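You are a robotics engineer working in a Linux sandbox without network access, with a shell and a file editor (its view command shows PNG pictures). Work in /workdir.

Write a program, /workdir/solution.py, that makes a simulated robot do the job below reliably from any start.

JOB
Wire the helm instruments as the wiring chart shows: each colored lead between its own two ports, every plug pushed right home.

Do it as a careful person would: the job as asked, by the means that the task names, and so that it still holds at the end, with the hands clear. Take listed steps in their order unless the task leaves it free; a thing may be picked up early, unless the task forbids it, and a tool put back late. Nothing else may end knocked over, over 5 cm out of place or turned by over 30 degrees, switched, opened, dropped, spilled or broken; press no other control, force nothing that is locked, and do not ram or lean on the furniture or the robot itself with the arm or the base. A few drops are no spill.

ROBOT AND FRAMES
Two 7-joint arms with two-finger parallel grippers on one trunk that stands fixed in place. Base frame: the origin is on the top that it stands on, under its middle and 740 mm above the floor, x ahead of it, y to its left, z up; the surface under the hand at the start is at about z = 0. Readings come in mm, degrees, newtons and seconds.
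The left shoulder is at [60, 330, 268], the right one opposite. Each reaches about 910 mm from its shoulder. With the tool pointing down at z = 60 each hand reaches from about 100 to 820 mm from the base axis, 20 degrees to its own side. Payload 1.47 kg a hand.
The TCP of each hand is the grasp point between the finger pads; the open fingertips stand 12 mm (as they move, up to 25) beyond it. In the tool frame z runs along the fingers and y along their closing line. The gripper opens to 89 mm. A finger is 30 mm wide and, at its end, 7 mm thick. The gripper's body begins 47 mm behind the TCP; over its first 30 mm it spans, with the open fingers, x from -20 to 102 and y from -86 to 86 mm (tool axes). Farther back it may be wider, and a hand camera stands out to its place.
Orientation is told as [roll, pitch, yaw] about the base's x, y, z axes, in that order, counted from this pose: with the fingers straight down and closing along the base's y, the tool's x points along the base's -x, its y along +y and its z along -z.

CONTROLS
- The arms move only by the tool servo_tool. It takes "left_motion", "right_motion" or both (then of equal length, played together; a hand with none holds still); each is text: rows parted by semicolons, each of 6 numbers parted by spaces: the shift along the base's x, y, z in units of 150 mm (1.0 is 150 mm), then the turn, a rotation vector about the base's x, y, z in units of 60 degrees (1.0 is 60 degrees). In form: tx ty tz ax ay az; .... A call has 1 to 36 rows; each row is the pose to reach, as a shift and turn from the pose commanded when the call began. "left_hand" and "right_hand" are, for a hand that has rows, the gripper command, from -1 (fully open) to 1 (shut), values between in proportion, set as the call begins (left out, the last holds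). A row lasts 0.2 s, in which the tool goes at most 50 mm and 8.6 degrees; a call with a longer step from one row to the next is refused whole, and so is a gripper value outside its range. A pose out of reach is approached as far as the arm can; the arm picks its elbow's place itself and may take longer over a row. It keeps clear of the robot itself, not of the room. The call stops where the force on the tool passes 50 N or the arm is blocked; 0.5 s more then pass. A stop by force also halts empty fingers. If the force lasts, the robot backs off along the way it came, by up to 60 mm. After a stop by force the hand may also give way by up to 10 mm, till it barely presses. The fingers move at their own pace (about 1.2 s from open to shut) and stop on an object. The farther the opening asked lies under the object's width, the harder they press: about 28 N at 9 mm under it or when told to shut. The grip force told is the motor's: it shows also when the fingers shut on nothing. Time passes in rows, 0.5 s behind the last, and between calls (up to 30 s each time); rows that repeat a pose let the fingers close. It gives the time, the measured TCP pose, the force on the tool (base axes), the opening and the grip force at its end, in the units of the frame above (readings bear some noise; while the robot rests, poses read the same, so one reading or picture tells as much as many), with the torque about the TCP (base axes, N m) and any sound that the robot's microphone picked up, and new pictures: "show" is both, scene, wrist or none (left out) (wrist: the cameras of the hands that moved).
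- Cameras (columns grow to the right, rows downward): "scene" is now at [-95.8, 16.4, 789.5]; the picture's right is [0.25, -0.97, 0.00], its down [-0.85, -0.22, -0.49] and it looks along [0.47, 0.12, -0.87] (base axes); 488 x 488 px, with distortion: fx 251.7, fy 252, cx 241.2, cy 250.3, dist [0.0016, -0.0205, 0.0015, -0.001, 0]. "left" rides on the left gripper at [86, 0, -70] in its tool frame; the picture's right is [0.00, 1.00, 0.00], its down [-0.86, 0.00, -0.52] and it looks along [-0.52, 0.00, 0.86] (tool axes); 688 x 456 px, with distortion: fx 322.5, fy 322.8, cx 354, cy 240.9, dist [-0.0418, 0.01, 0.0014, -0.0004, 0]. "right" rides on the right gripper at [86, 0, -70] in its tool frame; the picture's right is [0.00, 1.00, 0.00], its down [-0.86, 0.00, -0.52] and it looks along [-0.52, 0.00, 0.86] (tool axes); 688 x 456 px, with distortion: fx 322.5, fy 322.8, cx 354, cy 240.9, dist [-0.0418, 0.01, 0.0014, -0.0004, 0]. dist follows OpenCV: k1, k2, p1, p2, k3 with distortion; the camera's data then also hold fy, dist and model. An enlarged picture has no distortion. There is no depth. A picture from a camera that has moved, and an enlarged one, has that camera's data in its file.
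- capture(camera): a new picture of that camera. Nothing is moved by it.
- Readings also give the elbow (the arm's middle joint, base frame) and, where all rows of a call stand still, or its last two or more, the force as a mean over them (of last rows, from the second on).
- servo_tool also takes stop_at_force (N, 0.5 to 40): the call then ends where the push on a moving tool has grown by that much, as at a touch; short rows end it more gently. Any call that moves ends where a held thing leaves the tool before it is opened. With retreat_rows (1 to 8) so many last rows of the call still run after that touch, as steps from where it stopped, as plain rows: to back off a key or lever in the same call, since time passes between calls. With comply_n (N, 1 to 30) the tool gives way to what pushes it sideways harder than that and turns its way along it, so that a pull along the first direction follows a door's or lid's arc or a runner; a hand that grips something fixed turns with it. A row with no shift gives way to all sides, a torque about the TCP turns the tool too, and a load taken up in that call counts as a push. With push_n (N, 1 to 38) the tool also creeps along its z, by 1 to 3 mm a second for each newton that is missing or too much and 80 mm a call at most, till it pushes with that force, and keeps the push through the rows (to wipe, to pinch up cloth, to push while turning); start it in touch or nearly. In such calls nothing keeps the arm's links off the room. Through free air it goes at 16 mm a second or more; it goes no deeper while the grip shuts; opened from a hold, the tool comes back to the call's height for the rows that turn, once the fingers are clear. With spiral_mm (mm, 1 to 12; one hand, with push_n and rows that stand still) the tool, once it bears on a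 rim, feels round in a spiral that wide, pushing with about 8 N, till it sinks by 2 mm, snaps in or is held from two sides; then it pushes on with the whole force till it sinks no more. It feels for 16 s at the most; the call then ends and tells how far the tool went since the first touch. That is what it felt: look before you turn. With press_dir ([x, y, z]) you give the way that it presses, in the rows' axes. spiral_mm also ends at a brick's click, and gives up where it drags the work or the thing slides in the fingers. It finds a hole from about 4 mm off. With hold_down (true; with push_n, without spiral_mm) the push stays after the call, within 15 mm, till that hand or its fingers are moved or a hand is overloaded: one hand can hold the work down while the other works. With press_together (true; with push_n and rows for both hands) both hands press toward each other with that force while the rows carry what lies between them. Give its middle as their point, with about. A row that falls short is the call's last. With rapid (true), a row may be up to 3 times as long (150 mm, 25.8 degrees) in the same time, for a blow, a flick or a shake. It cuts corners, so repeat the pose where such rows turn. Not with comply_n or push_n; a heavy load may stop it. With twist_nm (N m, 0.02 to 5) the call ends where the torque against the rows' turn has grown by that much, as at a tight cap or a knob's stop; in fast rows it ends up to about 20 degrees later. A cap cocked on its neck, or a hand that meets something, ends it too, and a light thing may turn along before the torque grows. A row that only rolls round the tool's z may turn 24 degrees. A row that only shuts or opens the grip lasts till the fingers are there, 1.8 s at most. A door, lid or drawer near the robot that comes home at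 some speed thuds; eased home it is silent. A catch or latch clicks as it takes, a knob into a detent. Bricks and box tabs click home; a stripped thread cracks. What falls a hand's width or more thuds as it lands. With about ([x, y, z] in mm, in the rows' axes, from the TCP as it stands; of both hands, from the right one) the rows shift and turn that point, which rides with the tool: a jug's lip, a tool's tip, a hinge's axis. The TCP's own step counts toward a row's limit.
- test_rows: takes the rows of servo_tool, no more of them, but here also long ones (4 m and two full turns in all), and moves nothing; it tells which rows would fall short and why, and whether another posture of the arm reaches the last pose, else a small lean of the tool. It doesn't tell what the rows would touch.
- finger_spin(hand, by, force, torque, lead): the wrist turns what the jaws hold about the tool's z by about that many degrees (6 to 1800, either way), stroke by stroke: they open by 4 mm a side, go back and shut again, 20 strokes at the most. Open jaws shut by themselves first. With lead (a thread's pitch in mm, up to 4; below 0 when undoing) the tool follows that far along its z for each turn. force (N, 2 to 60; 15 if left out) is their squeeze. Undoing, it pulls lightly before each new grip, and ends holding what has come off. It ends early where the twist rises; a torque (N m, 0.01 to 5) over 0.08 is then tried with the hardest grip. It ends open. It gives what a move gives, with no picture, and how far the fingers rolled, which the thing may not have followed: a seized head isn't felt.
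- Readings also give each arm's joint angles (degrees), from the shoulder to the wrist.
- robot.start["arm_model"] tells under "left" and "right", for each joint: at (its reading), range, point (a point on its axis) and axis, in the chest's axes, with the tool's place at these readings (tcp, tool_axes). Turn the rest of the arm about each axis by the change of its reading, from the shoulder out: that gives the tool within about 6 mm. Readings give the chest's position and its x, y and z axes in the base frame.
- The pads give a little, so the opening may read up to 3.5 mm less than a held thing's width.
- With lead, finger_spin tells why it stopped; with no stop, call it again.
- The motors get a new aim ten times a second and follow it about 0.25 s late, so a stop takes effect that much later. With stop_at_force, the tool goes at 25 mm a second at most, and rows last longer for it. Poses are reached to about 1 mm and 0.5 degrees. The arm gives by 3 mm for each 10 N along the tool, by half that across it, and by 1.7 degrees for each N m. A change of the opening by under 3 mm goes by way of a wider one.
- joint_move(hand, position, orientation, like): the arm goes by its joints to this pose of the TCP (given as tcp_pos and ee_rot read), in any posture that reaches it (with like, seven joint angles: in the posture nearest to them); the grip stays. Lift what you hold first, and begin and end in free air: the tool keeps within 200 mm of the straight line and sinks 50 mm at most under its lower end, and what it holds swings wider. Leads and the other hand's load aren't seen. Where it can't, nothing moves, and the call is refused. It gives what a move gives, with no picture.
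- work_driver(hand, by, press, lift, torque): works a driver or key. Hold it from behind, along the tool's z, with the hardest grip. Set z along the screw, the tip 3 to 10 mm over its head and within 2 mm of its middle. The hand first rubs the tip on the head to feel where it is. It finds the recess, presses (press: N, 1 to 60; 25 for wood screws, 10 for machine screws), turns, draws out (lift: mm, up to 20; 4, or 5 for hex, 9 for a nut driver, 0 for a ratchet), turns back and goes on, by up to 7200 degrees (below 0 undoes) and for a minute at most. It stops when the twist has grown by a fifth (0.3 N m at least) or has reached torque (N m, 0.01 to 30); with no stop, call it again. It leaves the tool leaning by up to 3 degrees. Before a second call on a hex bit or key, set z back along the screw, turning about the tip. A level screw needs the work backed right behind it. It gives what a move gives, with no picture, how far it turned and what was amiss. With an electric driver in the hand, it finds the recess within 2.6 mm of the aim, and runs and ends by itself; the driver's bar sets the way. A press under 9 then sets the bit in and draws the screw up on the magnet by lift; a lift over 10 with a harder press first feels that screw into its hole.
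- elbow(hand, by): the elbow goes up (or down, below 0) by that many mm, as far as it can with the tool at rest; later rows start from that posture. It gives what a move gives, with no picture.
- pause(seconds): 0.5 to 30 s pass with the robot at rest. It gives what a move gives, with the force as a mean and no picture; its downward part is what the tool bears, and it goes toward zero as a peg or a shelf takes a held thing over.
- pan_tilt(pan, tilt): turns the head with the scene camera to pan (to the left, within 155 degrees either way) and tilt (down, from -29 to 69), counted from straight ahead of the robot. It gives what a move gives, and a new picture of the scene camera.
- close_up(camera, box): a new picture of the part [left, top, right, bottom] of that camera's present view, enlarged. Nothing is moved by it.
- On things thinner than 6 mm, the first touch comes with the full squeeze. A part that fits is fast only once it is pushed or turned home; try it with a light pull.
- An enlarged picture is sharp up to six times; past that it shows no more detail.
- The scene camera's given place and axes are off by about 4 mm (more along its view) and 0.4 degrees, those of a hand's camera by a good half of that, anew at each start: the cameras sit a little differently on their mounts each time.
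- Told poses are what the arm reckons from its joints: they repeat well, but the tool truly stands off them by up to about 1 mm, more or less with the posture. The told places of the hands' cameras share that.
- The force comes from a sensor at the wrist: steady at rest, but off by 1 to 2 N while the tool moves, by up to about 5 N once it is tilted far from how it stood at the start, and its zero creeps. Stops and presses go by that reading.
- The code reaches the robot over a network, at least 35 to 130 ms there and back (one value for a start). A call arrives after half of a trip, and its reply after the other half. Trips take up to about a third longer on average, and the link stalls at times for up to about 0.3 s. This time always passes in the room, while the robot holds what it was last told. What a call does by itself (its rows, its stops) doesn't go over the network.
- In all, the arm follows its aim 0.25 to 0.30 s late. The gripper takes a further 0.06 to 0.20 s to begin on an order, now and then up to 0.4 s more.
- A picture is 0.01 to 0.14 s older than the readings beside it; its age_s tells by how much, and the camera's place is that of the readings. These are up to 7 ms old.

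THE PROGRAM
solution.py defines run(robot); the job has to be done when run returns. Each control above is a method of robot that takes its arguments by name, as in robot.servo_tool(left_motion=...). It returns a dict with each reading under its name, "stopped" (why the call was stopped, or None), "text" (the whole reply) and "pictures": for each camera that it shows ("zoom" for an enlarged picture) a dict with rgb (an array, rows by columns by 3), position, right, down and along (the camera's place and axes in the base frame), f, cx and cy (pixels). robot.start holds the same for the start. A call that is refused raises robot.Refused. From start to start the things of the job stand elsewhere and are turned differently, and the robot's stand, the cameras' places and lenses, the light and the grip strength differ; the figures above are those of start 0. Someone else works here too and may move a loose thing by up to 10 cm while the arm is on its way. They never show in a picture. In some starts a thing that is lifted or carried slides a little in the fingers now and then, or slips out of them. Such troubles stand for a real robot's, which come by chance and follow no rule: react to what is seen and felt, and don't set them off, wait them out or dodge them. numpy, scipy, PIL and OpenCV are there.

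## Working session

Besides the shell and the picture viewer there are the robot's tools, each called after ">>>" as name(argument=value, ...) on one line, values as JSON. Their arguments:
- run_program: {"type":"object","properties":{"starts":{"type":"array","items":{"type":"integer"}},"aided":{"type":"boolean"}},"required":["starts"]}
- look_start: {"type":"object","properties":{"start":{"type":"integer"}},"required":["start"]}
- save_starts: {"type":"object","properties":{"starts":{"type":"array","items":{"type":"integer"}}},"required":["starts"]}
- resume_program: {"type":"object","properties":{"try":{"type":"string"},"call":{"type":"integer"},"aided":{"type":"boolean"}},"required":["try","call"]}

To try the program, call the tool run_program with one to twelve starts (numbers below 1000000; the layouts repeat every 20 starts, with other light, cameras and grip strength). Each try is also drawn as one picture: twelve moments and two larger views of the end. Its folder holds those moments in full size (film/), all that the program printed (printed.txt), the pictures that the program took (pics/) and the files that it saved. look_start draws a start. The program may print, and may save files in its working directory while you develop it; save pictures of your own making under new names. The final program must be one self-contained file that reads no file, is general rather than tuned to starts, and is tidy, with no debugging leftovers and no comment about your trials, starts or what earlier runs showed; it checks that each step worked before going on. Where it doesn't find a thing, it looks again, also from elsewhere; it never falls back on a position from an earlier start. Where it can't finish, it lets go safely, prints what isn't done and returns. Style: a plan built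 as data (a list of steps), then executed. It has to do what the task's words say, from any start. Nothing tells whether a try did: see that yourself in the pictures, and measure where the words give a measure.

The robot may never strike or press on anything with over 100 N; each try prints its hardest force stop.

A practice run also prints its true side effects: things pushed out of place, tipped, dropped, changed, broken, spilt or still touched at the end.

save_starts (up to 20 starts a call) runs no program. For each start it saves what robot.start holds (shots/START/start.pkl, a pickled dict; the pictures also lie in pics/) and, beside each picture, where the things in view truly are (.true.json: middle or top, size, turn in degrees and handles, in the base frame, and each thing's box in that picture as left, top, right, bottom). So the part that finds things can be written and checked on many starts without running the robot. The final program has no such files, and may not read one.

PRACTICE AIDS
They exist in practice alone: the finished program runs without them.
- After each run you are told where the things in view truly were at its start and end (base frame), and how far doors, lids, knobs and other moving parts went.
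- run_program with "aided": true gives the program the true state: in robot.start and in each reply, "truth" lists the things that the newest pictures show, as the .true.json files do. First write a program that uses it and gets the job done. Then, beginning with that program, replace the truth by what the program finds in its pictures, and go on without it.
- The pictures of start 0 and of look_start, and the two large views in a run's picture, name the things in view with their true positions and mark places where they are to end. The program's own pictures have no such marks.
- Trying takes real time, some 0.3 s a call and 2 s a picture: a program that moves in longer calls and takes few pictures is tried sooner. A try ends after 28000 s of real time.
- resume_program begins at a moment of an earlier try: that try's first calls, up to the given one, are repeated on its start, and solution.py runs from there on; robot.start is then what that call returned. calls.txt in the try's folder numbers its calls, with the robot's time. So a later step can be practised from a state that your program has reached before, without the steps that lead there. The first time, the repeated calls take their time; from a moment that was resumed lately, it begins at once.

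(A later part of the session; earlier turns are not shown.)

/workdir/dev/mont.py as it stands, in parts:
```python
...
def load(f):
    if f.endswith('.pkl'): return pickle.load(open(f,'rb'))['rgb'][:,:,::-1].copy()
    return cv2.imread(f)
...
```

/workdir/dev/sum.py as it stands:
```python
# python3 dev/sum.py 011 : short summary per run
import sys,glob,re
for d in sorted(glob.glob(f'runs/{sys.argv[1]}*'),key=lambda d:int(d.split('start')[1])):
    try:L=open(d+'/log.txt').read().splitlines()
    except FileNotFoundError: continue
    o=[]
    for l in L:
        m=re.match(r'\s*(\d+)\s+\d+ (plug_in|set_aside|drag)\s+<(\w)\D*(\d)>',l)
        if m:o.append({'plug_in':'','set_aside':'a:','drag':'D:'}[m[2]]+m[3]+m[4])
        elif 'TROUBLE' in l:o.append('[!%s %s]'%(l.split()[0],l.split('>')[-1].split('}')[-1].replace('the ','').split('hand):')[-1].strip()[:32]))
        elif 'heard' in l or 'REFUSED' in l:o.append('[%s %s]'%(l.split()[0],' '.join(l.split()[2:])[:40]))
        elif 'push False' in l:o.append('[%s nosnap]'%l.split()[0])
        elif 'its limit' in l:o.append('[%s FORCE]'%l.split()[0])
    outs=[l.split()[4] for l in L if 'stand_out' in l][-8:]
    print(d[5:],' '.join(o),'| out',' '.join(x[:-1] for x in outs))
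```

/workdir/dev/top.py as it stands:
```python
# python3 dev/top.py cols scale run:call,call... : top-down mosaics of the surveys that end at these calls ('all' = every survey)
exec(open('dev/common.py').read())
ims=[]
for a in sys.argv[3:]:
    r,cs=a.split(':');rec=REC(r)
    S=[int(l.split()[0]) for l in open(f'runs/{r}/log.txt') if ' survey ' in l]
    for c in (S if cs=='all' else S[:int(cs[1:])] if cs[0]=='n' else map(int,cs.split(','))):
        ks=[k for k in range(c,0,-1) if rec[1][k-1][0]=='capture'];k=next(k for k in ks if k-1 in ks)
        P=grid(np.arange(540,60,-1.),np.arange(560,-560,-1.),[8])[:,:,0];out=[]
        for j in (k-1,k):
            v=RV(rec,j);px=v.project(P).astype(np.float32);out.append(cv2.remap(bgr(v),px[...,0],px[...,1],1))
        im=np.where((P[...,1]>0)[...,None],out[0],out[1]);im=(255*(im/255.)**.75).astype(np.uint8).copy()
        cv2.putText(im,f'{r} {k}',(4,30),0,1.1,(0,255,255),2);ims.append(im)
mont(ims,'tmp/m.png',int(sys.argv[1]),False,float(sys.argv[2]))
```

>>> run_program(starts=[41,42,43,46,48,50,51,52,54,55,57,58], aided=true)

```text
start 41: the program ran to its end; ended at 338 s after 255 calls; force stops 0; side effects: none; picture: runs/015_start41/film.png
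truly, at the start (base frame, mm): blue lead middle [272.0, 96.0, 3.0]; blue plug middle [404.0, 127.0, 8.0], turned -104.0 degrees; blue plug middle [375.0, 7.0, 8.0], turned -104.0 degrees; green lead middle [290.0, 386.0, 3.0]; green plug middle [424.0, 408.0, 8.0], turned -108.0 degrees; green plug middle [387.0, 290.0, 8.0], turned -108.0 degrees; red lead middle [288.0, -175.0, 3.0]; red plug middle [403.0, -106.0, 8.0], turned -86.0 degrees; red plug middle [411.0, -229.0, 8.0], turned -86.0 degrees; yellow lead middle [242.0, -102.0, 5.0]; yellow plug middle [368.0, -56.0, 8.0], turned -97.0 degrees; yellow plug middle [353.0, -178.0, 8.0], turned -98.0 degrees
truly, at the end (base frame, mm): blue lead middle [360.0, 212.0, 20.0]; blue plug middle [467.0, 335.0, 42.0], turned -90.0 degrees; blue plug middle [467.0, 90.0, 42.0], turned -90.0 degrees; green lead middle [356.0, 90.0, 21.0]; green plug middle [467.0, 200.0, 42.0], turned -90.0 degrees; green plug middle [467.0, -20.0, 42.0], turned -90.0 degrees; red lead middle [352.0, -172.0, 21.0]; red plug middle [465.0, -80.0, 42.0], turned -90.0 degrees; red plug middle [465.0, -267.0, 42.0], turned -90.0 degrees; yellow lead middle [352.0, -255.0, 21.0]; yellow plug middle [465.0, -163.0, 42.0], turned -90.0 degrees; yellow plug middle [465.0, -345.0, 42.0], turned -90.0 degrees
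t 338 cpu 28 troubles 0

start 42: the program ran to its end; ended at 519 s after 375 calls; force stops 0; side effects: none; picture: runs/015_start42/film.png
truly, at the start (base frame, mm): blue lead middle [244.0, 79.0, 5.0]; blue plug middle [363.0, 145.0, 8.0], turned -87.0 degrees; blue plug middle [368.0, 21.0, 8.0], turned -88.0 degrees; green lead middle [281.0, 107.0, 3.0]; green plug middle [393.0, 181.0, 8.0], turned -85.0 degrees; green plug middle [410.0, 58.0, 8.0], turned -84.0 degrees; red lead middle [258.0, -270.0, 3.0]; red plug middle [390.0, -254.0, 8.0], turned -109.0 degrees; red plug middle [350.0, -370.0, 8.0], turned -111.0 degrees; yellow lead middle [268.0, -143.0, 3.0]; yellow plug middle [362.0, -54.0, 8.0], turned -74.0 degrees; yellow plug middle [404.0, -168.0, 8.0], turned -75.0 degrees; wiring chart middle [675.0, 340.0, 186.0], turned -86.0 degrees
truly, at the end (base frame, mm): blue lead middle [360.0, 164.0, 21.0]; blue plug middle [467.0, 285.0, 42.0], turned -90.0 degrees; blue plug middle [467.0, 40.0, 43.0], turned -90.0 degrees; green lead middle [357.0, 39.0, 21.0]; green plug middle [467.0, 150.0, 42.0], turned -90.0 degrees; green plug middle [467.0, -70.0, 42.0], turned -90.0 degrees; red lead middle [352.0, -222.0, 21.0]; red plug middle [465.0, -130.0, 42.0], turned -90.0 degrees; red plug middle [465.0, -317.0, 42.0], turned -90.0 degrees; yellow lead middle [352.0, -305.0, 21.0]; yellow plug middle [465.0, -213.0, 42.0], turned -90.0 degrees; yellow plug middle [465.0, -395.0, 42.0], turned -90.0 degrees; wiring chart middle [675.0, 340.0, 186.0], turned -86.0 degrees
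t 519 cpu 46 troubles 0

start 43: the program ran to its end; ended at 384 s after 268 calls; force stops 0; side effects: none; picture: runs/015_start43/film.png
truly, at the start (base frame, mm): blue lead middle [239.0, 90.0, 3.0]; blue plug middle [357.0, 159.0, 8.0], turned -87.0 degrees; blue plug middle [363.0, 35.0, 8.0], turned -87.0 degrees; green lead middle [231.0, 332.0, 3.0]; green plug middle [363.0, 362.0, 8.0], turned -104.0 degrees; green plug middle [332.0, 242.0, 8.0], turned -104.0 degrees; red lead middle [221.0, -140.0, 3.0]; red plug middle [351.0, -105.0, 8.0], turned -102.0 degrees; red plug middle [324.0, -227.0, 8.0], turned -102.0 degrees; yellow lead middle [238.0, 11.0, 5.0]; yellow plug middle [355.0, 72.0, 8.0], turned -91.0 degrees; yellow plug middle [358.0, -53.0, 8.0], turned -89.0 degrees; wiring chart middle [685.0, 283.0, 186.0], turned -84.0 degrees
truly, at the end (base frame, mm): blue lead middle [360.0, 213.0, 21.0]; blue plug middle [467.0, 335.0, 42.0], turned -90.0 degrees; blue plug middle [467.0, 90.0, 42.0], turned -90.0 degrees; green lead middle [356.0, 90.0, 21.0]; green plug middle [467.0, 200.0, 42.0], turned -90.0 degrees; green plug middle [467.0, -20.0, 42.0], turned -90.0 degrees; red lead middle [352.0, -172.0, 21.0]; red plug middle [465.0, -80.0, 42.0], turned -90.0 degrees; red plug middle [465.0, -267.0, 42.0], turned -90.0 degrees; yellow lead middle [352.0, -253.0, 21.0]; yellow plug middle [465.0, -163.0, 43.0], turned -89.0 degrees; yellow plug middle [465.0, -345.0, 42.0], turned -90.0 degrees; wiring chart middle [685.0, 283.0, 186.0], turned -84.0 degrees
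t 384 cpu 30 troubles 0

start 46: the program ran to its end; ended at 441 s after 298 calls; force stops 0; side effects: none; picture: runs/015_start46/film.png
truly, at the start (base frame, mm): blue lead middle [240.0, 129.0, 3.0]; blue plug middle [333.0, 229.0, 8.0], turned -70.0 degrees; blue plug middle [375.0, 113.0, 8.0], turned -70.0 degrees; green lead middle [388.0, 216.0, 6.0]; green plug middle [477.0, 306.0, 8.0], turned -65.0 degrees; green plug middle [530.0, 193.0, 8.0], turned -65.0 degrees; red lead middle [206.0, -209.0, 3.0]; red plug middle [342.0, -189.0, 8.0], turned -105.0 degrees; red plug middle [298.0, -304.0, 8.0], turned -110.0 degrees; yellow lead middle [272.0, -84.0, 3.0]; yellow plug middle [371.0, 3.0, 8.0], turned -80.0 degrees; yellow plug middle [403.0, -117.0, 8.0], turned -74.0 degrees
truly, at the end (base frame, mm): blue lead middle [360.0, 263.0, 21.0]; blue plug middle [467.0, 385.0, 42.0], turned -90.0 degrees; blue plug middle [467.0, 140.0, 42.0], turned -90.0 degrees; green lead middle [357.0, 151.0, 20.0]; green plug middle [467.0, 250.0, 42.0], turned -90.0 degrees; green plug middle [467.0, 30.0, 43.0], turned -90.0 degrees; red lead middle [352.0, -123.0, 21.0]; red plug middle [465.0, -30.0, 42.0], turned -90.0 degrees; red plug middle [465.0, -217.0, 42.0], turned -90.0 degrees; yellow lead middle [352.0, -205.0, 20.0]; yellow plug middle [465.0, -113.0, 42.0], turned -90.0 degrees; yellow plug middle [465.0, -295.0, 42.0], turned -90.0 degrees
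t 441 cpu 39 troubles 0

start 48: the program ran to its end; ended at 721 s after 519 calls; force stops 0; side effects: none; picture: runs/015_start48/film.png
truly, at the start (base frame, mm): blue lead middle [236.0, 93.0, 5.0]; blue plug middle [352.0, 164.0, 8.0], turned -86.0 degrees; blue plug middle [362.0, 40.0, 8.0], turned -85.0 degrees; green lead middle [200.0, 202.0, 3.0]; green plug middle [335.0, 226.0, 8.0], turned -107.0 degrees; green plug middle [296.0, 104.0, 8.0], turned -105.0 degrees; red lead middle [284.0, -233.0, 3.0]; red plug middle [418.0, -234.0, 8.0], turned -118.0 degrees; red plug middle [361.0, -344.0, 8.0], turned -118.0 degrees; yellow lead middle [255.0, -10.0, 5.0]; yellow plug middle [388.0, -31.0, 8.0], turned -127.0 degrees; yellow plug middle [313.0, -131.0, 8.0], turned -127.0 degrees
truly, at the end (base frame, mm): blue lead middle [361.0, 216.0, 22.0]; blue plug middle [467.0, 335.0, 42.0], turned -90.0 degrees; blue plug middle [467.0, 90.0, 43.0], turned -90.0 degrees; green lead middle [356.0, 93.0, 20.0]; green plug middle [467.0, 200.0, 42.0], turned -90.0 degrees; green plug middle [467.0, -20.0, 42.0], turned -90.0 degrees; red lead middle [353.0, -172.0, 21.0]; red plug middle [465.0, -80.0, 42.0], turned -90.0 degrees; red plug middle [465.0, -267.0, 42.0], turned -90.0 degrees; yellow lead middle [354.0, -242.0, 22.0]; yellow plug middle [465.0, -163.0, 42.0], turned -90.0 degrees; yellow plug middle [465.0, -344.0, 42.0], turned -92.0 degrees; wiring chart middle [691.0, 348.0, 186.0], turned -93.0 degrees
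t 720 cpu 69 troubles 5

start 50: the program ran to its end; ended at 398 s after 285 calls; force stops 0; side effects: none; picture: runs/015_start50/film.png
truly, at the start (base frame, mm): blue lead middle [230.0, 136.0, 3.0]; blue plug middle [367.0, 137.0, 8.0], turned -117.0 degrees; blue plug middle [310.0, 26.0, 8.0], turned -117.0 degrees; green lead middle [284.0, 366.0, 3.0]; green plug middle [418.0, 347.0, 8.0], turned -125.0 degrees; green plug middle [347.0, 245.0, 8.0], turned -125.0 degrees; red lead middle [266.0, -183.0, 5.0]; red plug middle [390.0, -126.0, 8.0], turned -91.0 degrees; red plug middle [382.0, -250.0, 8.0], turned -94.0 degrees; yellow lead middle [246.0, -125.0, 3.0]; yellow plug middle [370.0, -76.0, 8.0], turned -96.0 degrees; yellow plug middle [359.0, -200.0, 8.0], turned -97.0 degrees
truly, at the end (base frame, mm): blue lead middle [360.0, 213.0, 21.0]; blue plug middle [467.0, 335.0, 42.0], turned -90.0 degrees; blue plug middle [467.0, 90.0, 42.0], turned -90.0 degrees; green lead middle [356.0, 90.0, 21.0]; green plug middle [467.0, 200.0, 42.0], turned -90.0 degrees; green plug middle [467.0, -20.0, 42.0], turned -90.0 degrees; red lead middle [352.0, -173.0, 21.0]; red plug middle [465.0, -80.0, 42.0], turned -90.0 degrees; red plug middle [465.0, -267.0, 42.0], turned -90.0 degrees; yellow lead middle [352.0, -255.0, 22.0]; yellow plug middle [465.0, -163.0, 42.0], turned -90.0 degrees; yellow plug middle [465.0, -345.0, 42.0], turned -90.0 degrees; wiring chart middle [676.0, 274.0, 186.0], turned -91.0 degrees
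t 398 cpu 34 troubles 0

start 51: the program ran to its end; ended at 523 s after 348 calls; force stops 0; side effects: none; picture: runs/015_start51/film.png
truly, at the start (base frame, mm): blue lead middle [274.0, 7.0, 5.0]; blue plug middle [349.0, 123.0, 8.0], turned -57.0 degrees; blue plug middle [407.0, 14.0, 8.0], turned -62.0 degrees; green lead middle [267.0, 288.0, 3.0]; green plug middle [389.0, 349.0, 8.0], turned -91.0 degrees; green plug middle [388.0, 224.0, 8.0], turned -91.0 degrees; red lead middle [205.0, -229.0, 3.0]; red plug middle [339.0, -213.0, 8.0], turned -111.0 degrees; red plug middle [295.0, -329.0, 8.0], turned -111.0 degrees; yellow lead middle [250.0, -19.0, 3.0]; yellow plug middle [362.0, 62.0, 8.0], turned -76.0 degrees; yellow plug middle [374.0, -61.0, 8.0], turned -82.0 degrees
truly, at the end (base frame, mm): blue lead middle [360.0, 213.0, 22.0]; blue plug middle [467.0, 335.0, 42.0], turned -89.0 degrees; blue plug middle [467.0, 90.0, 43.0], turned -90.0 degrees; green lead middle [356.0, 90.0, 21.0]; green plug middle [467.0, 200.0, 42.0], turned -90.0 degrees; green plug middle [467.0, -20.0, 42.0], turned -90.0 degrees; red lead middle [352.0, -170.0, 21.0]; red plug middle [465.0, -80.0, 42.0], turned -90.0 degrees; red plug middle [465.0, -267.0, 42.0], turned -90.0 degrees; yellow lead middle [352.0, -252.0, 21.0]; yellow plug middle [465.0, -163.0, 43.0], turned -90.0 degrees; yellow plug middle [465.0, -345.0, 42.0], turned -90.0 degrees; wiring chart middle [675.0, 400.0, 186.0], turned -89.0 degrees
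t 523 cpu 55 troubles 0

start 52: the program ran to its end; ended at 641 s after 444 calls; force stops 0; side effects: none; picture: runs/015_start52/film.png
truly, at the start (base frame, mm): blue lead middle [248.0, 137.0, 3.0]; blue plug middle [372.0, 194.0, 8.0], turned -92.0 degrees; blue plug middle [367.0, 70.0, 8.0], turned -92.0 degrees; green lead middle [272.0, 225.0, 5.0]; green plug middle [329.0, 348.0, 8.0], turned -52.0 degrees; green plug middle [405.0, 251.0, 8.0], turned -52.0 degrees; red lead middle [252.0, -397.0, 3.0]; red plug middle [309.0, -275.0, 8.0], turned -52.0 degrees; red plug middle [384.0, -374.0, 8.0], turned -52.0 degrees; yellow lead middle [219.0, -44.0, 3.0]; yellow plug middle [342.0, 10.0, 8.0], turned -94.0 degrees; yellow plug middle [334.0, -114.0, 8.0], turned -94.0 degrees
truly, at the end (base frame, mm): blue lead middle [360.0, 211.0, 20.0]; blue plug middle [467.0, 335.0, 42.0], turned -89.0 degrees; blue plug middle [467.0, 90.0, 42.0], turned -91.0 degrees; green lead middle [359.0, 91.0, 22.0]; green plug middle [467.0, 200.0, 42.0], turned -90.0 degrees; green plug middle [467.0, -20.0, 42.0], turned -90.0 degrees; red lead middle [352.0, -172.0, 21.0]; red plug middle [465.0, -80.0, 42.0], turned -90.0 degrees; red plug middle [465.0, -267.0, 42.0], turned -90.0 degrees; yellow lead middle [352.0, -254.0, 21.0]; yellow plug middle [465.0, -163.0, 42.0], turned -90.0 degrees; yellow plug middle [465.0, -345.0, 42.0], turned -90.0 degrees; wiring chart middle [681.0, 309.0, 186.0], turned -92.0 degrees
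t 641 cpu 60 troubles 3

start 54: the program ran to its end; ended at 443 s after 321 calls; force stops 0; side effects: none; picture: runs/015_start54/film.png
truly, at the start (base frame, mm): blue lead middle [291.0, 126.0, 3.0]; blue plug middle [406.0, 201.0, 8.0], turned -84.0 degrees; blue plug middle [418.0, 77.0, 8.0], turned -84.0 degrees; green lead middle [224.0, 162.0, 5.0]; green plug middle [333.0, 242.0, 8.0], turned -81.0 degrees; green plug middle [353.0, 120.0, 8.0], turned -81.0 degrees; red lead middle [216.0, -212.0, 3.0]; red plug middle [351.0, -214.0, 8.0], turned -118.0 degrees; red plug middle [292.0, -323.0, 8.0], turned -118.0 degrees; yellow lead middle [295.0, -28.0, 3.0]; yellow plug middle [419.0, 22.0, 8.0], turned -96.0 degrees; yellow plug middle [407.0, -102.0, 8.0], turned -96.0 degrees
truly, at the end (base frame, mm): blue lead middle [360.0, 213.0, 21.0]; blue plug middle [467.0, 335.0, 42.0], turned -90.0 degrees; blue plug middle [467.0, 90.0, 42.0], turned -90.0 degrees; green lead middle [356.0, 89.0, 20.0]; green plug middle [467.0, 200.0, 42.0], turned -90.0 degrees; green plug middle [467.0, -20.0, 42.0], turned -90.0 degrees; red lead middle [352.0, -172.0, 21.0]; red plug middle [465.0, -80.0, 42.0], turned -90.0 degrees; red plug middle [465.0, -267.0, 42.0], turned -90.0 degrees; yellow lead middle [352.0, -252.0, 21.0]; yellow plug middle [465.0, -163.0, 42.0], turned -90.0 degrees; yellow plug middle [465.0, -345.0, 42.0], turned -90.0 degrees; wiring chart middle [682.0, 316.0, 186.0], turned -91.0 degrees
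t 443 cpu 41 troubles 1

start 55: the program ran to its end; ended at 510 s after 359 calls; force stops 0; side effects: none; picture: runs/015_start55/film.png
truly, at the start (base frame, mm): blue lead middle [233.0, -7.0, 3.0]; blue plug middle [291.0, 104.0, 8.0], turned -59.0 degrees; blue plug middle [378.0, 12.0, 8.0], turned -58.0 degrees; green lead middle [253.0, 363.0, 3.0]; green plug middle [358.0, 449.0, 8.0], turned -78.0 degrees; green plug middle [384.0, 328.0, 8.0], turned -78.0 degrees; red lead middle [263.0, -227.0, 3.0]; red plug middle [342.0, -118.0, 8.0], turned -63.0 degrees; red plug middle [397.0, -229.0, 8.0], turned -63.0 degrees; yellow lead middle [235.0, -29.0, 5.0]; yellow plug middle [328.0, 69.0, 8.0], turned -71.0 degrees; yellow plug middle [367.0, -49.0, 8.0], turned -71.0 degrees
truly, at the end (base frame, mm): blue lead middle [360.0, 314.0, 19.0]; blue plug middle [467.0, 435.0, 42.0], turned -90.0 degrees; blue plug middle [467.0, 190.0, 41.0], turned -90.0 degrees; green lead middle [356.0, 189.0, 20.0]; green plug middle [467.0, 300.0, 42.0], turned -90.0 degrees; green plug middle [467.0, 80.0, 42.0], turned -90.0 degrees; red lead middle [352.0, -73.0, 20.0]; red plug middle [465.0, 20.0, 42.0], turned -90.0 degrees; red plug middle [465.0, -167.0, 42.0], turned -89.0 degrees; yellow lead middle [352.0, -155.0, 20.0]; yellow plug middle [465.0, -63.0, 42.0], turned -90.0 degrees; yellow plug middle [465.0, -245.0, 42.0], turned -90.0 degrees
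t 510 cpu 48 troubles 0

start 57: the program ran to its end; ended at 630 s after 450 calls; force stops 0; side effects: none; picture: runs/015_start57/film.png
truly, at the start (base frame, mm): blue lead middle [234.0, -28.0, 3.0]; blue plug middle [341.0, 55.0, 8.0], turned -79.0 degrees; blue plug middle [364.0, -67.0, 8.0], turned -79.0 degrees; green lead middle [214.0, 169.0, 3.0]; green plug middle [318.0, 258.0, 8.0], turned -77.0 degrees; green plug middle [347.0, 137.0, 8.0], turned -77.0 degrees; red lead middle [278.0, -232.0, 5.0]; red plug middle [413.0, -207.0, 8.0], turned -108.0 degrees; red plug middle [371.0, -328.0, 8.0], turned -104.0 degrees; yellow lead middle [278.0, -212.0, 3.0]; yellow plug middle [391.0, -139.0, 8.0], turned -84.0 degrees; yellow plug middle [402.0, -263.0, 8.0], turned -83.0 degrees; wiring chart middle [684.0, 155.0, 186.0], turned -92.0 degrees
truly, at the end (base frame, mm): blue lead middle [360.0, 114.0, 21.0]; blue plug middle [467.0, 235.0, 42.0], turned -90.0 degrees; blue plug middle [467.0, -10.0, 42.0], turned -90.0 degrees; green lead middle [356.0, -10.0, 22.0]; green plug middle [467.0, 100.0, 43.0], turned -90.0 degrees; green plug middle [467.0, -120.0, 42.0], turned -90.0 degrees; red lead middle [352.0, -274.0, 21.0]; red plug middle [465.0, -180.0, 42.0], turned -90.0 degrees; red plug middle [465.0, -367.0, 42.0], turned -91.0 degrees; yellow lead middle [352.0, -356.0, 22.0]; yellow plug middle [465.0, -263.0, 43.0], turned -90.0 degrees; yellow plug middle [465.0, -445.0, 42.0], turned -90.0 degrees; wiring chart middle [684.0, 155.0, 186.0], turned -92.0 degrees
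t 630 cpu 50 troubles 0

start 58: the program ran to its end; ended at 685 s after 488 calls; force stops 0; side effects: none; picture: runs/015_start58/film.png
truly, at the start (base frame, mm): blue lead middle [259.0, 82.0, 3.0]; blue plug middle [346.0, 186.0, 8.0], turned -67.0 degrees; blue plug middle [395.0, 72.0, 8.0], turned -67.0 degrees; green lead middle [279.0, 325.0, 3.0]; green plug middle [384.0, 411.0, 8.0], turned -78.0 degrees; green plug middle [411.0, 289.0, 8.0], turned -78.0 degrees; red lead middle [204.0, -215.0, 4.0]; red plug middle [338.0, -221.0, 8.0], turned -119.0 degrees; red plug middle [278.0, -328.0, 8.0], turned -120.0 degrees; yellow lead middle [217.0, -110.0, 4.0]; yellow plug middle [349.0, -45.0, 8.0], turned -87.0 degrees; yellow plug middle [322.0, -173.0, 8.0], turned -85.0 degrees; wiring chart middle [694.0, 295.0, 186.0], turned -87.0 degrees
truly, at the end (base frame, mm): blue lead middle [360.0, 213.0, 20.0]; blue plug middle [467.0, 335.0, 42.0], turned -90.0 degrees; blue plug middle [467.0, 90.0, 42.0], turned -90.0 degrees; green lead middle [356.0, 89.0, 20.0]; green plug middle [467.0, 200.0, 42.0], turned -90.0 degrees; green plug middle [467.0, -20.0, 42.0], turned -90.0 degrees; red lead middle [327.0, -117.0, 20.0]; red plug middle [465.0, -80.0, 42.0], turned -90.0 degrees; red plug middle [296.0, -272.0, 8.0], turned -165.0 degrees; yellow lead middle [352.0, -247.0, 26.0]; yellow plug middle [465.0, -163.0, 42.0], turned -90.0 degrees; yellow plug middle [465.0, -345.0, 42.0], turned -91.0 degrees; wiring chart middle [694.0, 295.0, 186.0], turned -87.0 degrees
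Not done: red plug into port 9 from the left (the plug came out of its port)
t 685 cpu 62 troubles 1
```

```bash
cd /workdir && python3 dev/sum.py 015 | cut -c1-330
```

```text
015_start41 a:g4 b0 b2 a:r8 y9 y6 r5 r8 g4 g1 | out 0.0 0.0 -0.0 -0.0 -0.0 -0.0 -0.2 0.0
015_start42 a:y9 r5 r8 a:g1 a:g4 a:g1 b0 y9 D:y9 y9 y6 a:b2 [227 heard: thud] b2 g4 D:g4 g4 g1 D:g1 g1 | out -0.1 -0.1 -0.0 -0.1 -0.0 -0.1 -0.1 -0.0
015_start43 a:r8 y9 y6 a:g4 b0 b2 g4 g1 r5 r8 | out -0.0 -0.0 -0.1 -0.1 -0.1 -0.0 -0.1 -0.0
015_start46 a:r5 y9 y6 r5 r8 a:b2 a:b0 D:b0 g4 a:g4 D:g4 g4 g1 b0 b2 | out -0.0 0.1 0.1 -0.0 -0.1 -0.1 -0.0 -0.0
015_start48 a:y9 r5 r8 y9 a:b0 [115 heard: thud] a:y6 a:b0 D:b0 g1 g4 D:g4 g4 D:g4 a:b0 g4 y6 D:y6 [!291 fingers did not get cable] y6 D:y6 [!315 fingers did not get cable] y6 D:y6 [!340 fingers did not get cable] y6 D:y6 [!365 fingers did not get cable] y6 D:y6 [!390 fingers did not get cable] b0 b2 D:b2 b2 y6 | out -0.0 0.0 -0
015_start50 a:g4 a:g1 b0 b2 g4 g1 a:y6 a:y9 r5 r8 y9 y6 | out -0.1 0.0 -0.0 -0.2 -0.2 -0.1 -0.2 -0.0
015_start51 a:y9 r5 a:g4 a:g1 b0 b2 D:b2 a:r8 y9 a:g4 b2 y6 r8 g4 g1 | out 0.1 0.0 -0.1 -0.3 -0.3 -0.1 -0.2 -0.1
015_start52 a:r5 a:r8 y9 y6 r5 r8 a:g4 b0 D:b0 a:b2 g4 D:g4 [!233 fingers did not get cable] g4 D:g4 [!260 fingers did not get cable] b2 b0 g4 D:g4 g1 g4 D:g4 g4 [!391 plug does not sit right in finge] g4 | out 0.0 0.1 0.0 0.0 -0.1 -0.2 -0.2 -0.1
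015_start54 a:y9 r5 r8 y9 [!95 plug does not sit right in finge] a:b0 y6 y9 a:b2 g4 g1 b0 b2 D:b2 b2 | out 0.0 0.0 -0.0 0.0 -0.0 -0.0 -0.0 0.0
015_start55 a:r5 a:r8 y9 y6 a:b2 r5 r8 [164 nosnap] a:g1 a:g4 b0 a:b2 g4 a:b2 D:b2 b2 g1 | out -0.0 0.2 0.6 -0.0 0.2 -0.0 0.3 0.5
015_start57 a:g4 b0 a:y9 a:b2 b2 a:y6 g4 D:g4 g4 g1 r5 r8 y6 D:y6 y9 y6 D:y6 y6 a:y6 y6 a:y6 y6 a:y6 y6 [437 nosnap] | out -0.0 -0.3 -0.1 0.8 -0.1 -0.3 0.0 0.0
015_start58 a:g4 b0 b2 g4 g1 a:y9 r5 r8 y9 D:y9 y9 D:y9 y9 D:y9 y9 [262 heard: pop] y6 [319 nosnap] [!328 plug came out of its port] [337 nosnap] r8 D:r8 r8 D:r8 r8 D:r8 r8 D:r8 [441 nosnap] | out 0.1 -0.0 0.2 -0.1 -0.1 -0.1 0.0 0.2
```

```bash
cd /workdir && for s in 58 48 52 57; do grep " survey " runs/015_start$s/log.txt | awk '{printf $1" "}'; echo; done; python3 - <<'E'
import pickle
for r,ks in (('015_start42',range(223,230)),('015_start48',[*range(112,117),*range(288,292)]),('015_start52',range(230,234))):
    c=pickle.load(open(f'/workdir/runs/{r}/rec.pkl','rb'))[1]
    for k in ks:
        n,kw,R=c[k-1]
        for h in('left','right'):
            if h+'_motion' in kw and n=='servo_tool': print(r[-2:],k,R[h+'_tcp_pos'],R[h+'_contact_force'],R[h+'_finger_gap'],R.get('heard') or '',(R['stopped'] or '')[25:70])
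E
```

```text
19 33 69 93 119 143 160 184 205 220 236 251 275 345 359 373 388 418 466 
19 35 60 83 104 118 135 161 182 208 233 250 273 297 321 346 371 396 420 447 475 
19 34 48 71 96 120 141 169 194 211 239 266 290 313 328 352 378 399 
19 34 59 76 93 118 132 156 182 209 232 255 269 305 330 353 377 400 
42 223 [339.7, 35.6, 47.9] [0.0, -0.1, 0.1] 16.7  
42 224 [232.5, 57.4, 48.3] [0.0, -0.4, 0.2] 16.7  
42 225 [232.3, 58.0, 30.8] [0.2, -0.3, 0.4] 16.7  
42 226 [232.3, 57.9, 30.7] [0.0, -0.3, 0.4] 31.9  
42 227 [231.7, 57.3, 159.3] [0.1, -0.4, 0.1] 31.9 thud 
42 228 [330.0, -199.7, 300.9] [0.2, -0.4, 0.7] 88.7  
42 229 [329.8, 199.8, 299.6] [0.8, -0.3, 0.1] 88.7  
48 112 [251.6, 178.3, 47.6] [-0.3, -1.1, -0.4] 17.1  
48 113 [251.4, 178.2, 30.4] [-0.6, -0.7, -0.1] 17.1  
48 114 [251.3, 178.2, 30.3] [-0.8, -0.4, -0.2] 31.8  
48 115 [251.5, 178.1, 160.5] [-0.4, -0.5, 0.0] 31.8 thud 
48 116 [330.0, 199.6, 300.4] [-0.5, -0.3, -0.1] 88.9  
48 289 [266.9, -225.3, 71.6] [-1.0, -0.1, -1.3] 24.1  
48 290 [266.9, -225.2, 70.3] [-0.6, -0.6, -1.3] 24.1  
48 291 [266.8, -225.2, 70.4] [-0.3, -0.6, -1.2] 0.0  
52 230 [198.4, 170.3, 71.9] [0.3, 0.2, -0.4] 23.6  
52 231 [198.1, 170.5, 41.7] [0.1, 0.2, -0.2] 23.6  nd): the force on the tool changed by as much
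52 232 [197.7, 170.9, 43.2] [0.2, 0.2, -0.5] 23.6  
52 233 [197.7, 170.8, 43.2] [0.0, 0.2, -0.5] 0.0  
```

```bash
cd /workdir && python3 dev/t_plan.py 4 0.42 015_start58:205,220,251,345,388,418 015_start48:104,118,273 015_start52:211 015_start57:255,305,330,353,377,400;  python3 - <<'E'
import pickle
c=pickle.load(open(f'/workdir/runs/015_start48/rec.pkl','rb'))[1]
for k in (288,289,290): print(k,str(c[k-1][1])[:100],'...',str(c[k-1][1])[-70:],c[k-1][2].get('text','')[:330])
E
```

```text
288 {'camera': 'right', 'box': [201, 123, 500, 321]} ... {'camera': 'right', 'box': [201, 123, 500, 321]} 2.26 times; it has an f, cx and cy of its own
289 {'right_motion': '0.00032 0.00299 -0.09500 -0.00029 -0.00164 0.00031; 0.00064 0.00599 -0.19000 -0.00 ... 0.19000 -0.00058 -0.00328 0.00061', 'right_hand': 0.45945945945945943} t: 428.8
left_tcp_pos: [330.1, 243.6, 301.1]
left_ee_rot: [0.1, -0.3, 0.2]
left_contact_force: [-0.4, -1.2, 0.0]
left_mean force: [-0.38, -1.08, -0.03]
left_ft_torque: [0.18, -0.07, 0.0]
left_finger_gap: 88.9
left_grasp_force: 0.0
left_joint angles: [75.7, -54.2, -37.1, 136.6, -29.6, 91.1, -128.6]
left_elbow: [38.0, 544.0, 473.1
290 {'right_motion': '-0.00020 -0.00000 -0.03027 0.00000 0.00000 -0.00061; -0.00040 -0.00000 -0.06053 0. ... 202 -0.00001 -0.30267 0.00000 0.00000 -0.00606', 'stop_at_force': 5.0} t: 429.6
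left_tcp_pos: [330.1, 243.5, 301.1]
left_ee_rot: [0.1, -0.3, 0.2]
left_contact_force: [-0.5, -1.1, -0.1]
left_ft_torque: [0.16, -0.07, 0.01]
left_finger_gap: 88.9
left_grasp_force: 0.1
left_joint angles: [75.7, -54.2, -37.1, 136.6, -29.6, 91.1, -128.6]
left_elbow: [38.0, 544.0, 473.1]
right_tcp_pos: [266.9, -225.2, 70.3Traceback (most recent call last):
  File "/workdir/dev/t_plan.py", line 22, in <module>
    t0=time.process_time();s=min(h.loose,key=h.bother);loops=h.wired()|{s.colour}
                             ~~~^^^^^^^^^^^^^^^^^^^^^^
ValueError: min() iterable argument is empty
```

View /workdir/tmp/m.png

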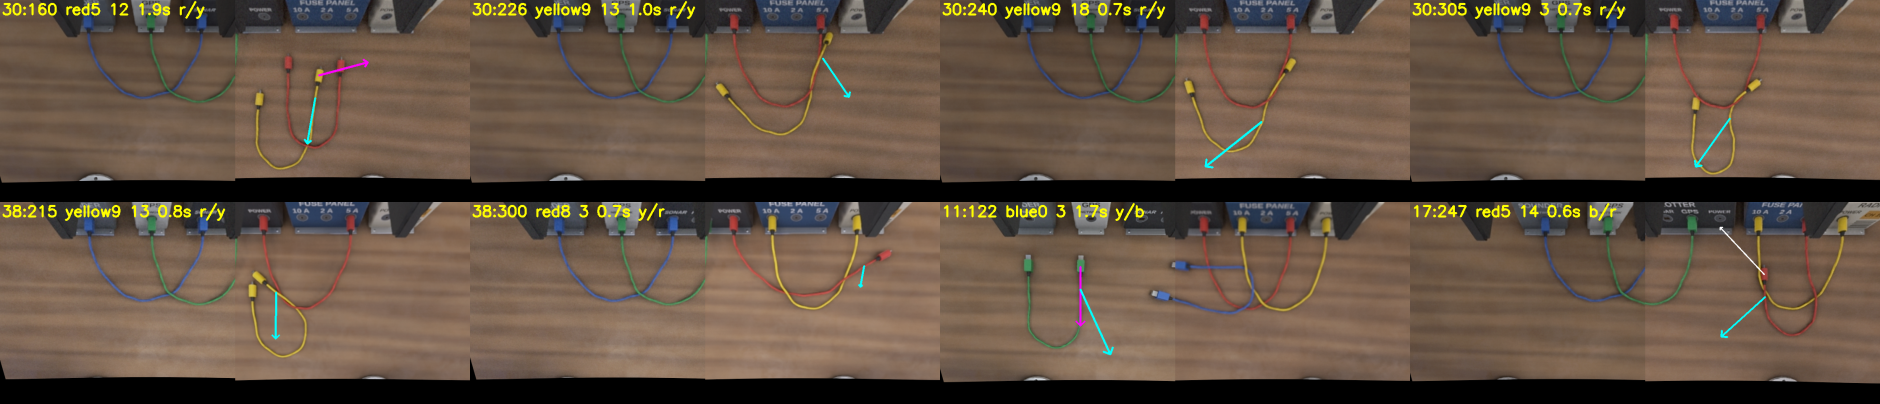

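```bash
cd /workdir && rm tmp/m.png; sed -i 's/ks=\[k for k in range(c,0,-1) if rec\[1\]\[k-1\]\[0\]==.capture.\];k=next(k for k in ks if k-1 in ks)/&/' dev/top.py; python3 dev/top.py 4 0.42 015_start58:205,220,251,345,388,418 015_start48:104,118,273 015_start52:211 015_start57:255,305,330,353,377,400;  python3 - <<'E'
import pickle
c=pickle.load(open(f'/workdir/runs/015_start48/rec.pkl','rb'))[1]
print(c[289][2]['text'][330:]); print([ (k+1,c[k][2]['text'][:200]) for k in range(273,290) if c[k][0]=='test_rows'])
E
```

```text
]
right_ee_rot: [0.0, 0.0, -9.7]
right_contact_force: [-0.6, -0.6, -1.3]
right_ft_torque: [0.09, -0.11, 0.0]
right_finger_gap: 24.1
right_grasp_force: 0.1
right_joint angles: [-87.3, 95.0, 103.6, 167.7, -77.8, 97.8, -89.8]
right_elbow: [124.9, -619.9, 254.9]
right hand out of reach, approached as far as the arm can: row 1 (row 1: the arm would meet the robot's body; short by 4.0 mm and 0.0 degrees)
right joints allow a turn about the tool's z of: [0.0, -80.0]
chest position: [0.2, 0.1, 268.1]
chest axes: [[1.0, 0.0, 0.0], [0.0, 1.0, 0.0], [0.0, 0.0, 1.0]]
head pan, tilt: [3.5, 60.1]
[(274, 'every row is in reach'), (283, "right hand would fall short: row 2, 3 (row 2: the arm would meet the robot's body; short by 62.0 mm and 0.0 degrees; another posture of the arm reaches the last pose)"), (284, 'right hand would fall short: row 1, 2, 3 (row 1: joint 2, 7 at its end (1 is at the shoulder); short by 109.0 mm and 70.0 degrees; another posture of the arm reaches the last pose)'), (286, 'every row is in reach')]
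```

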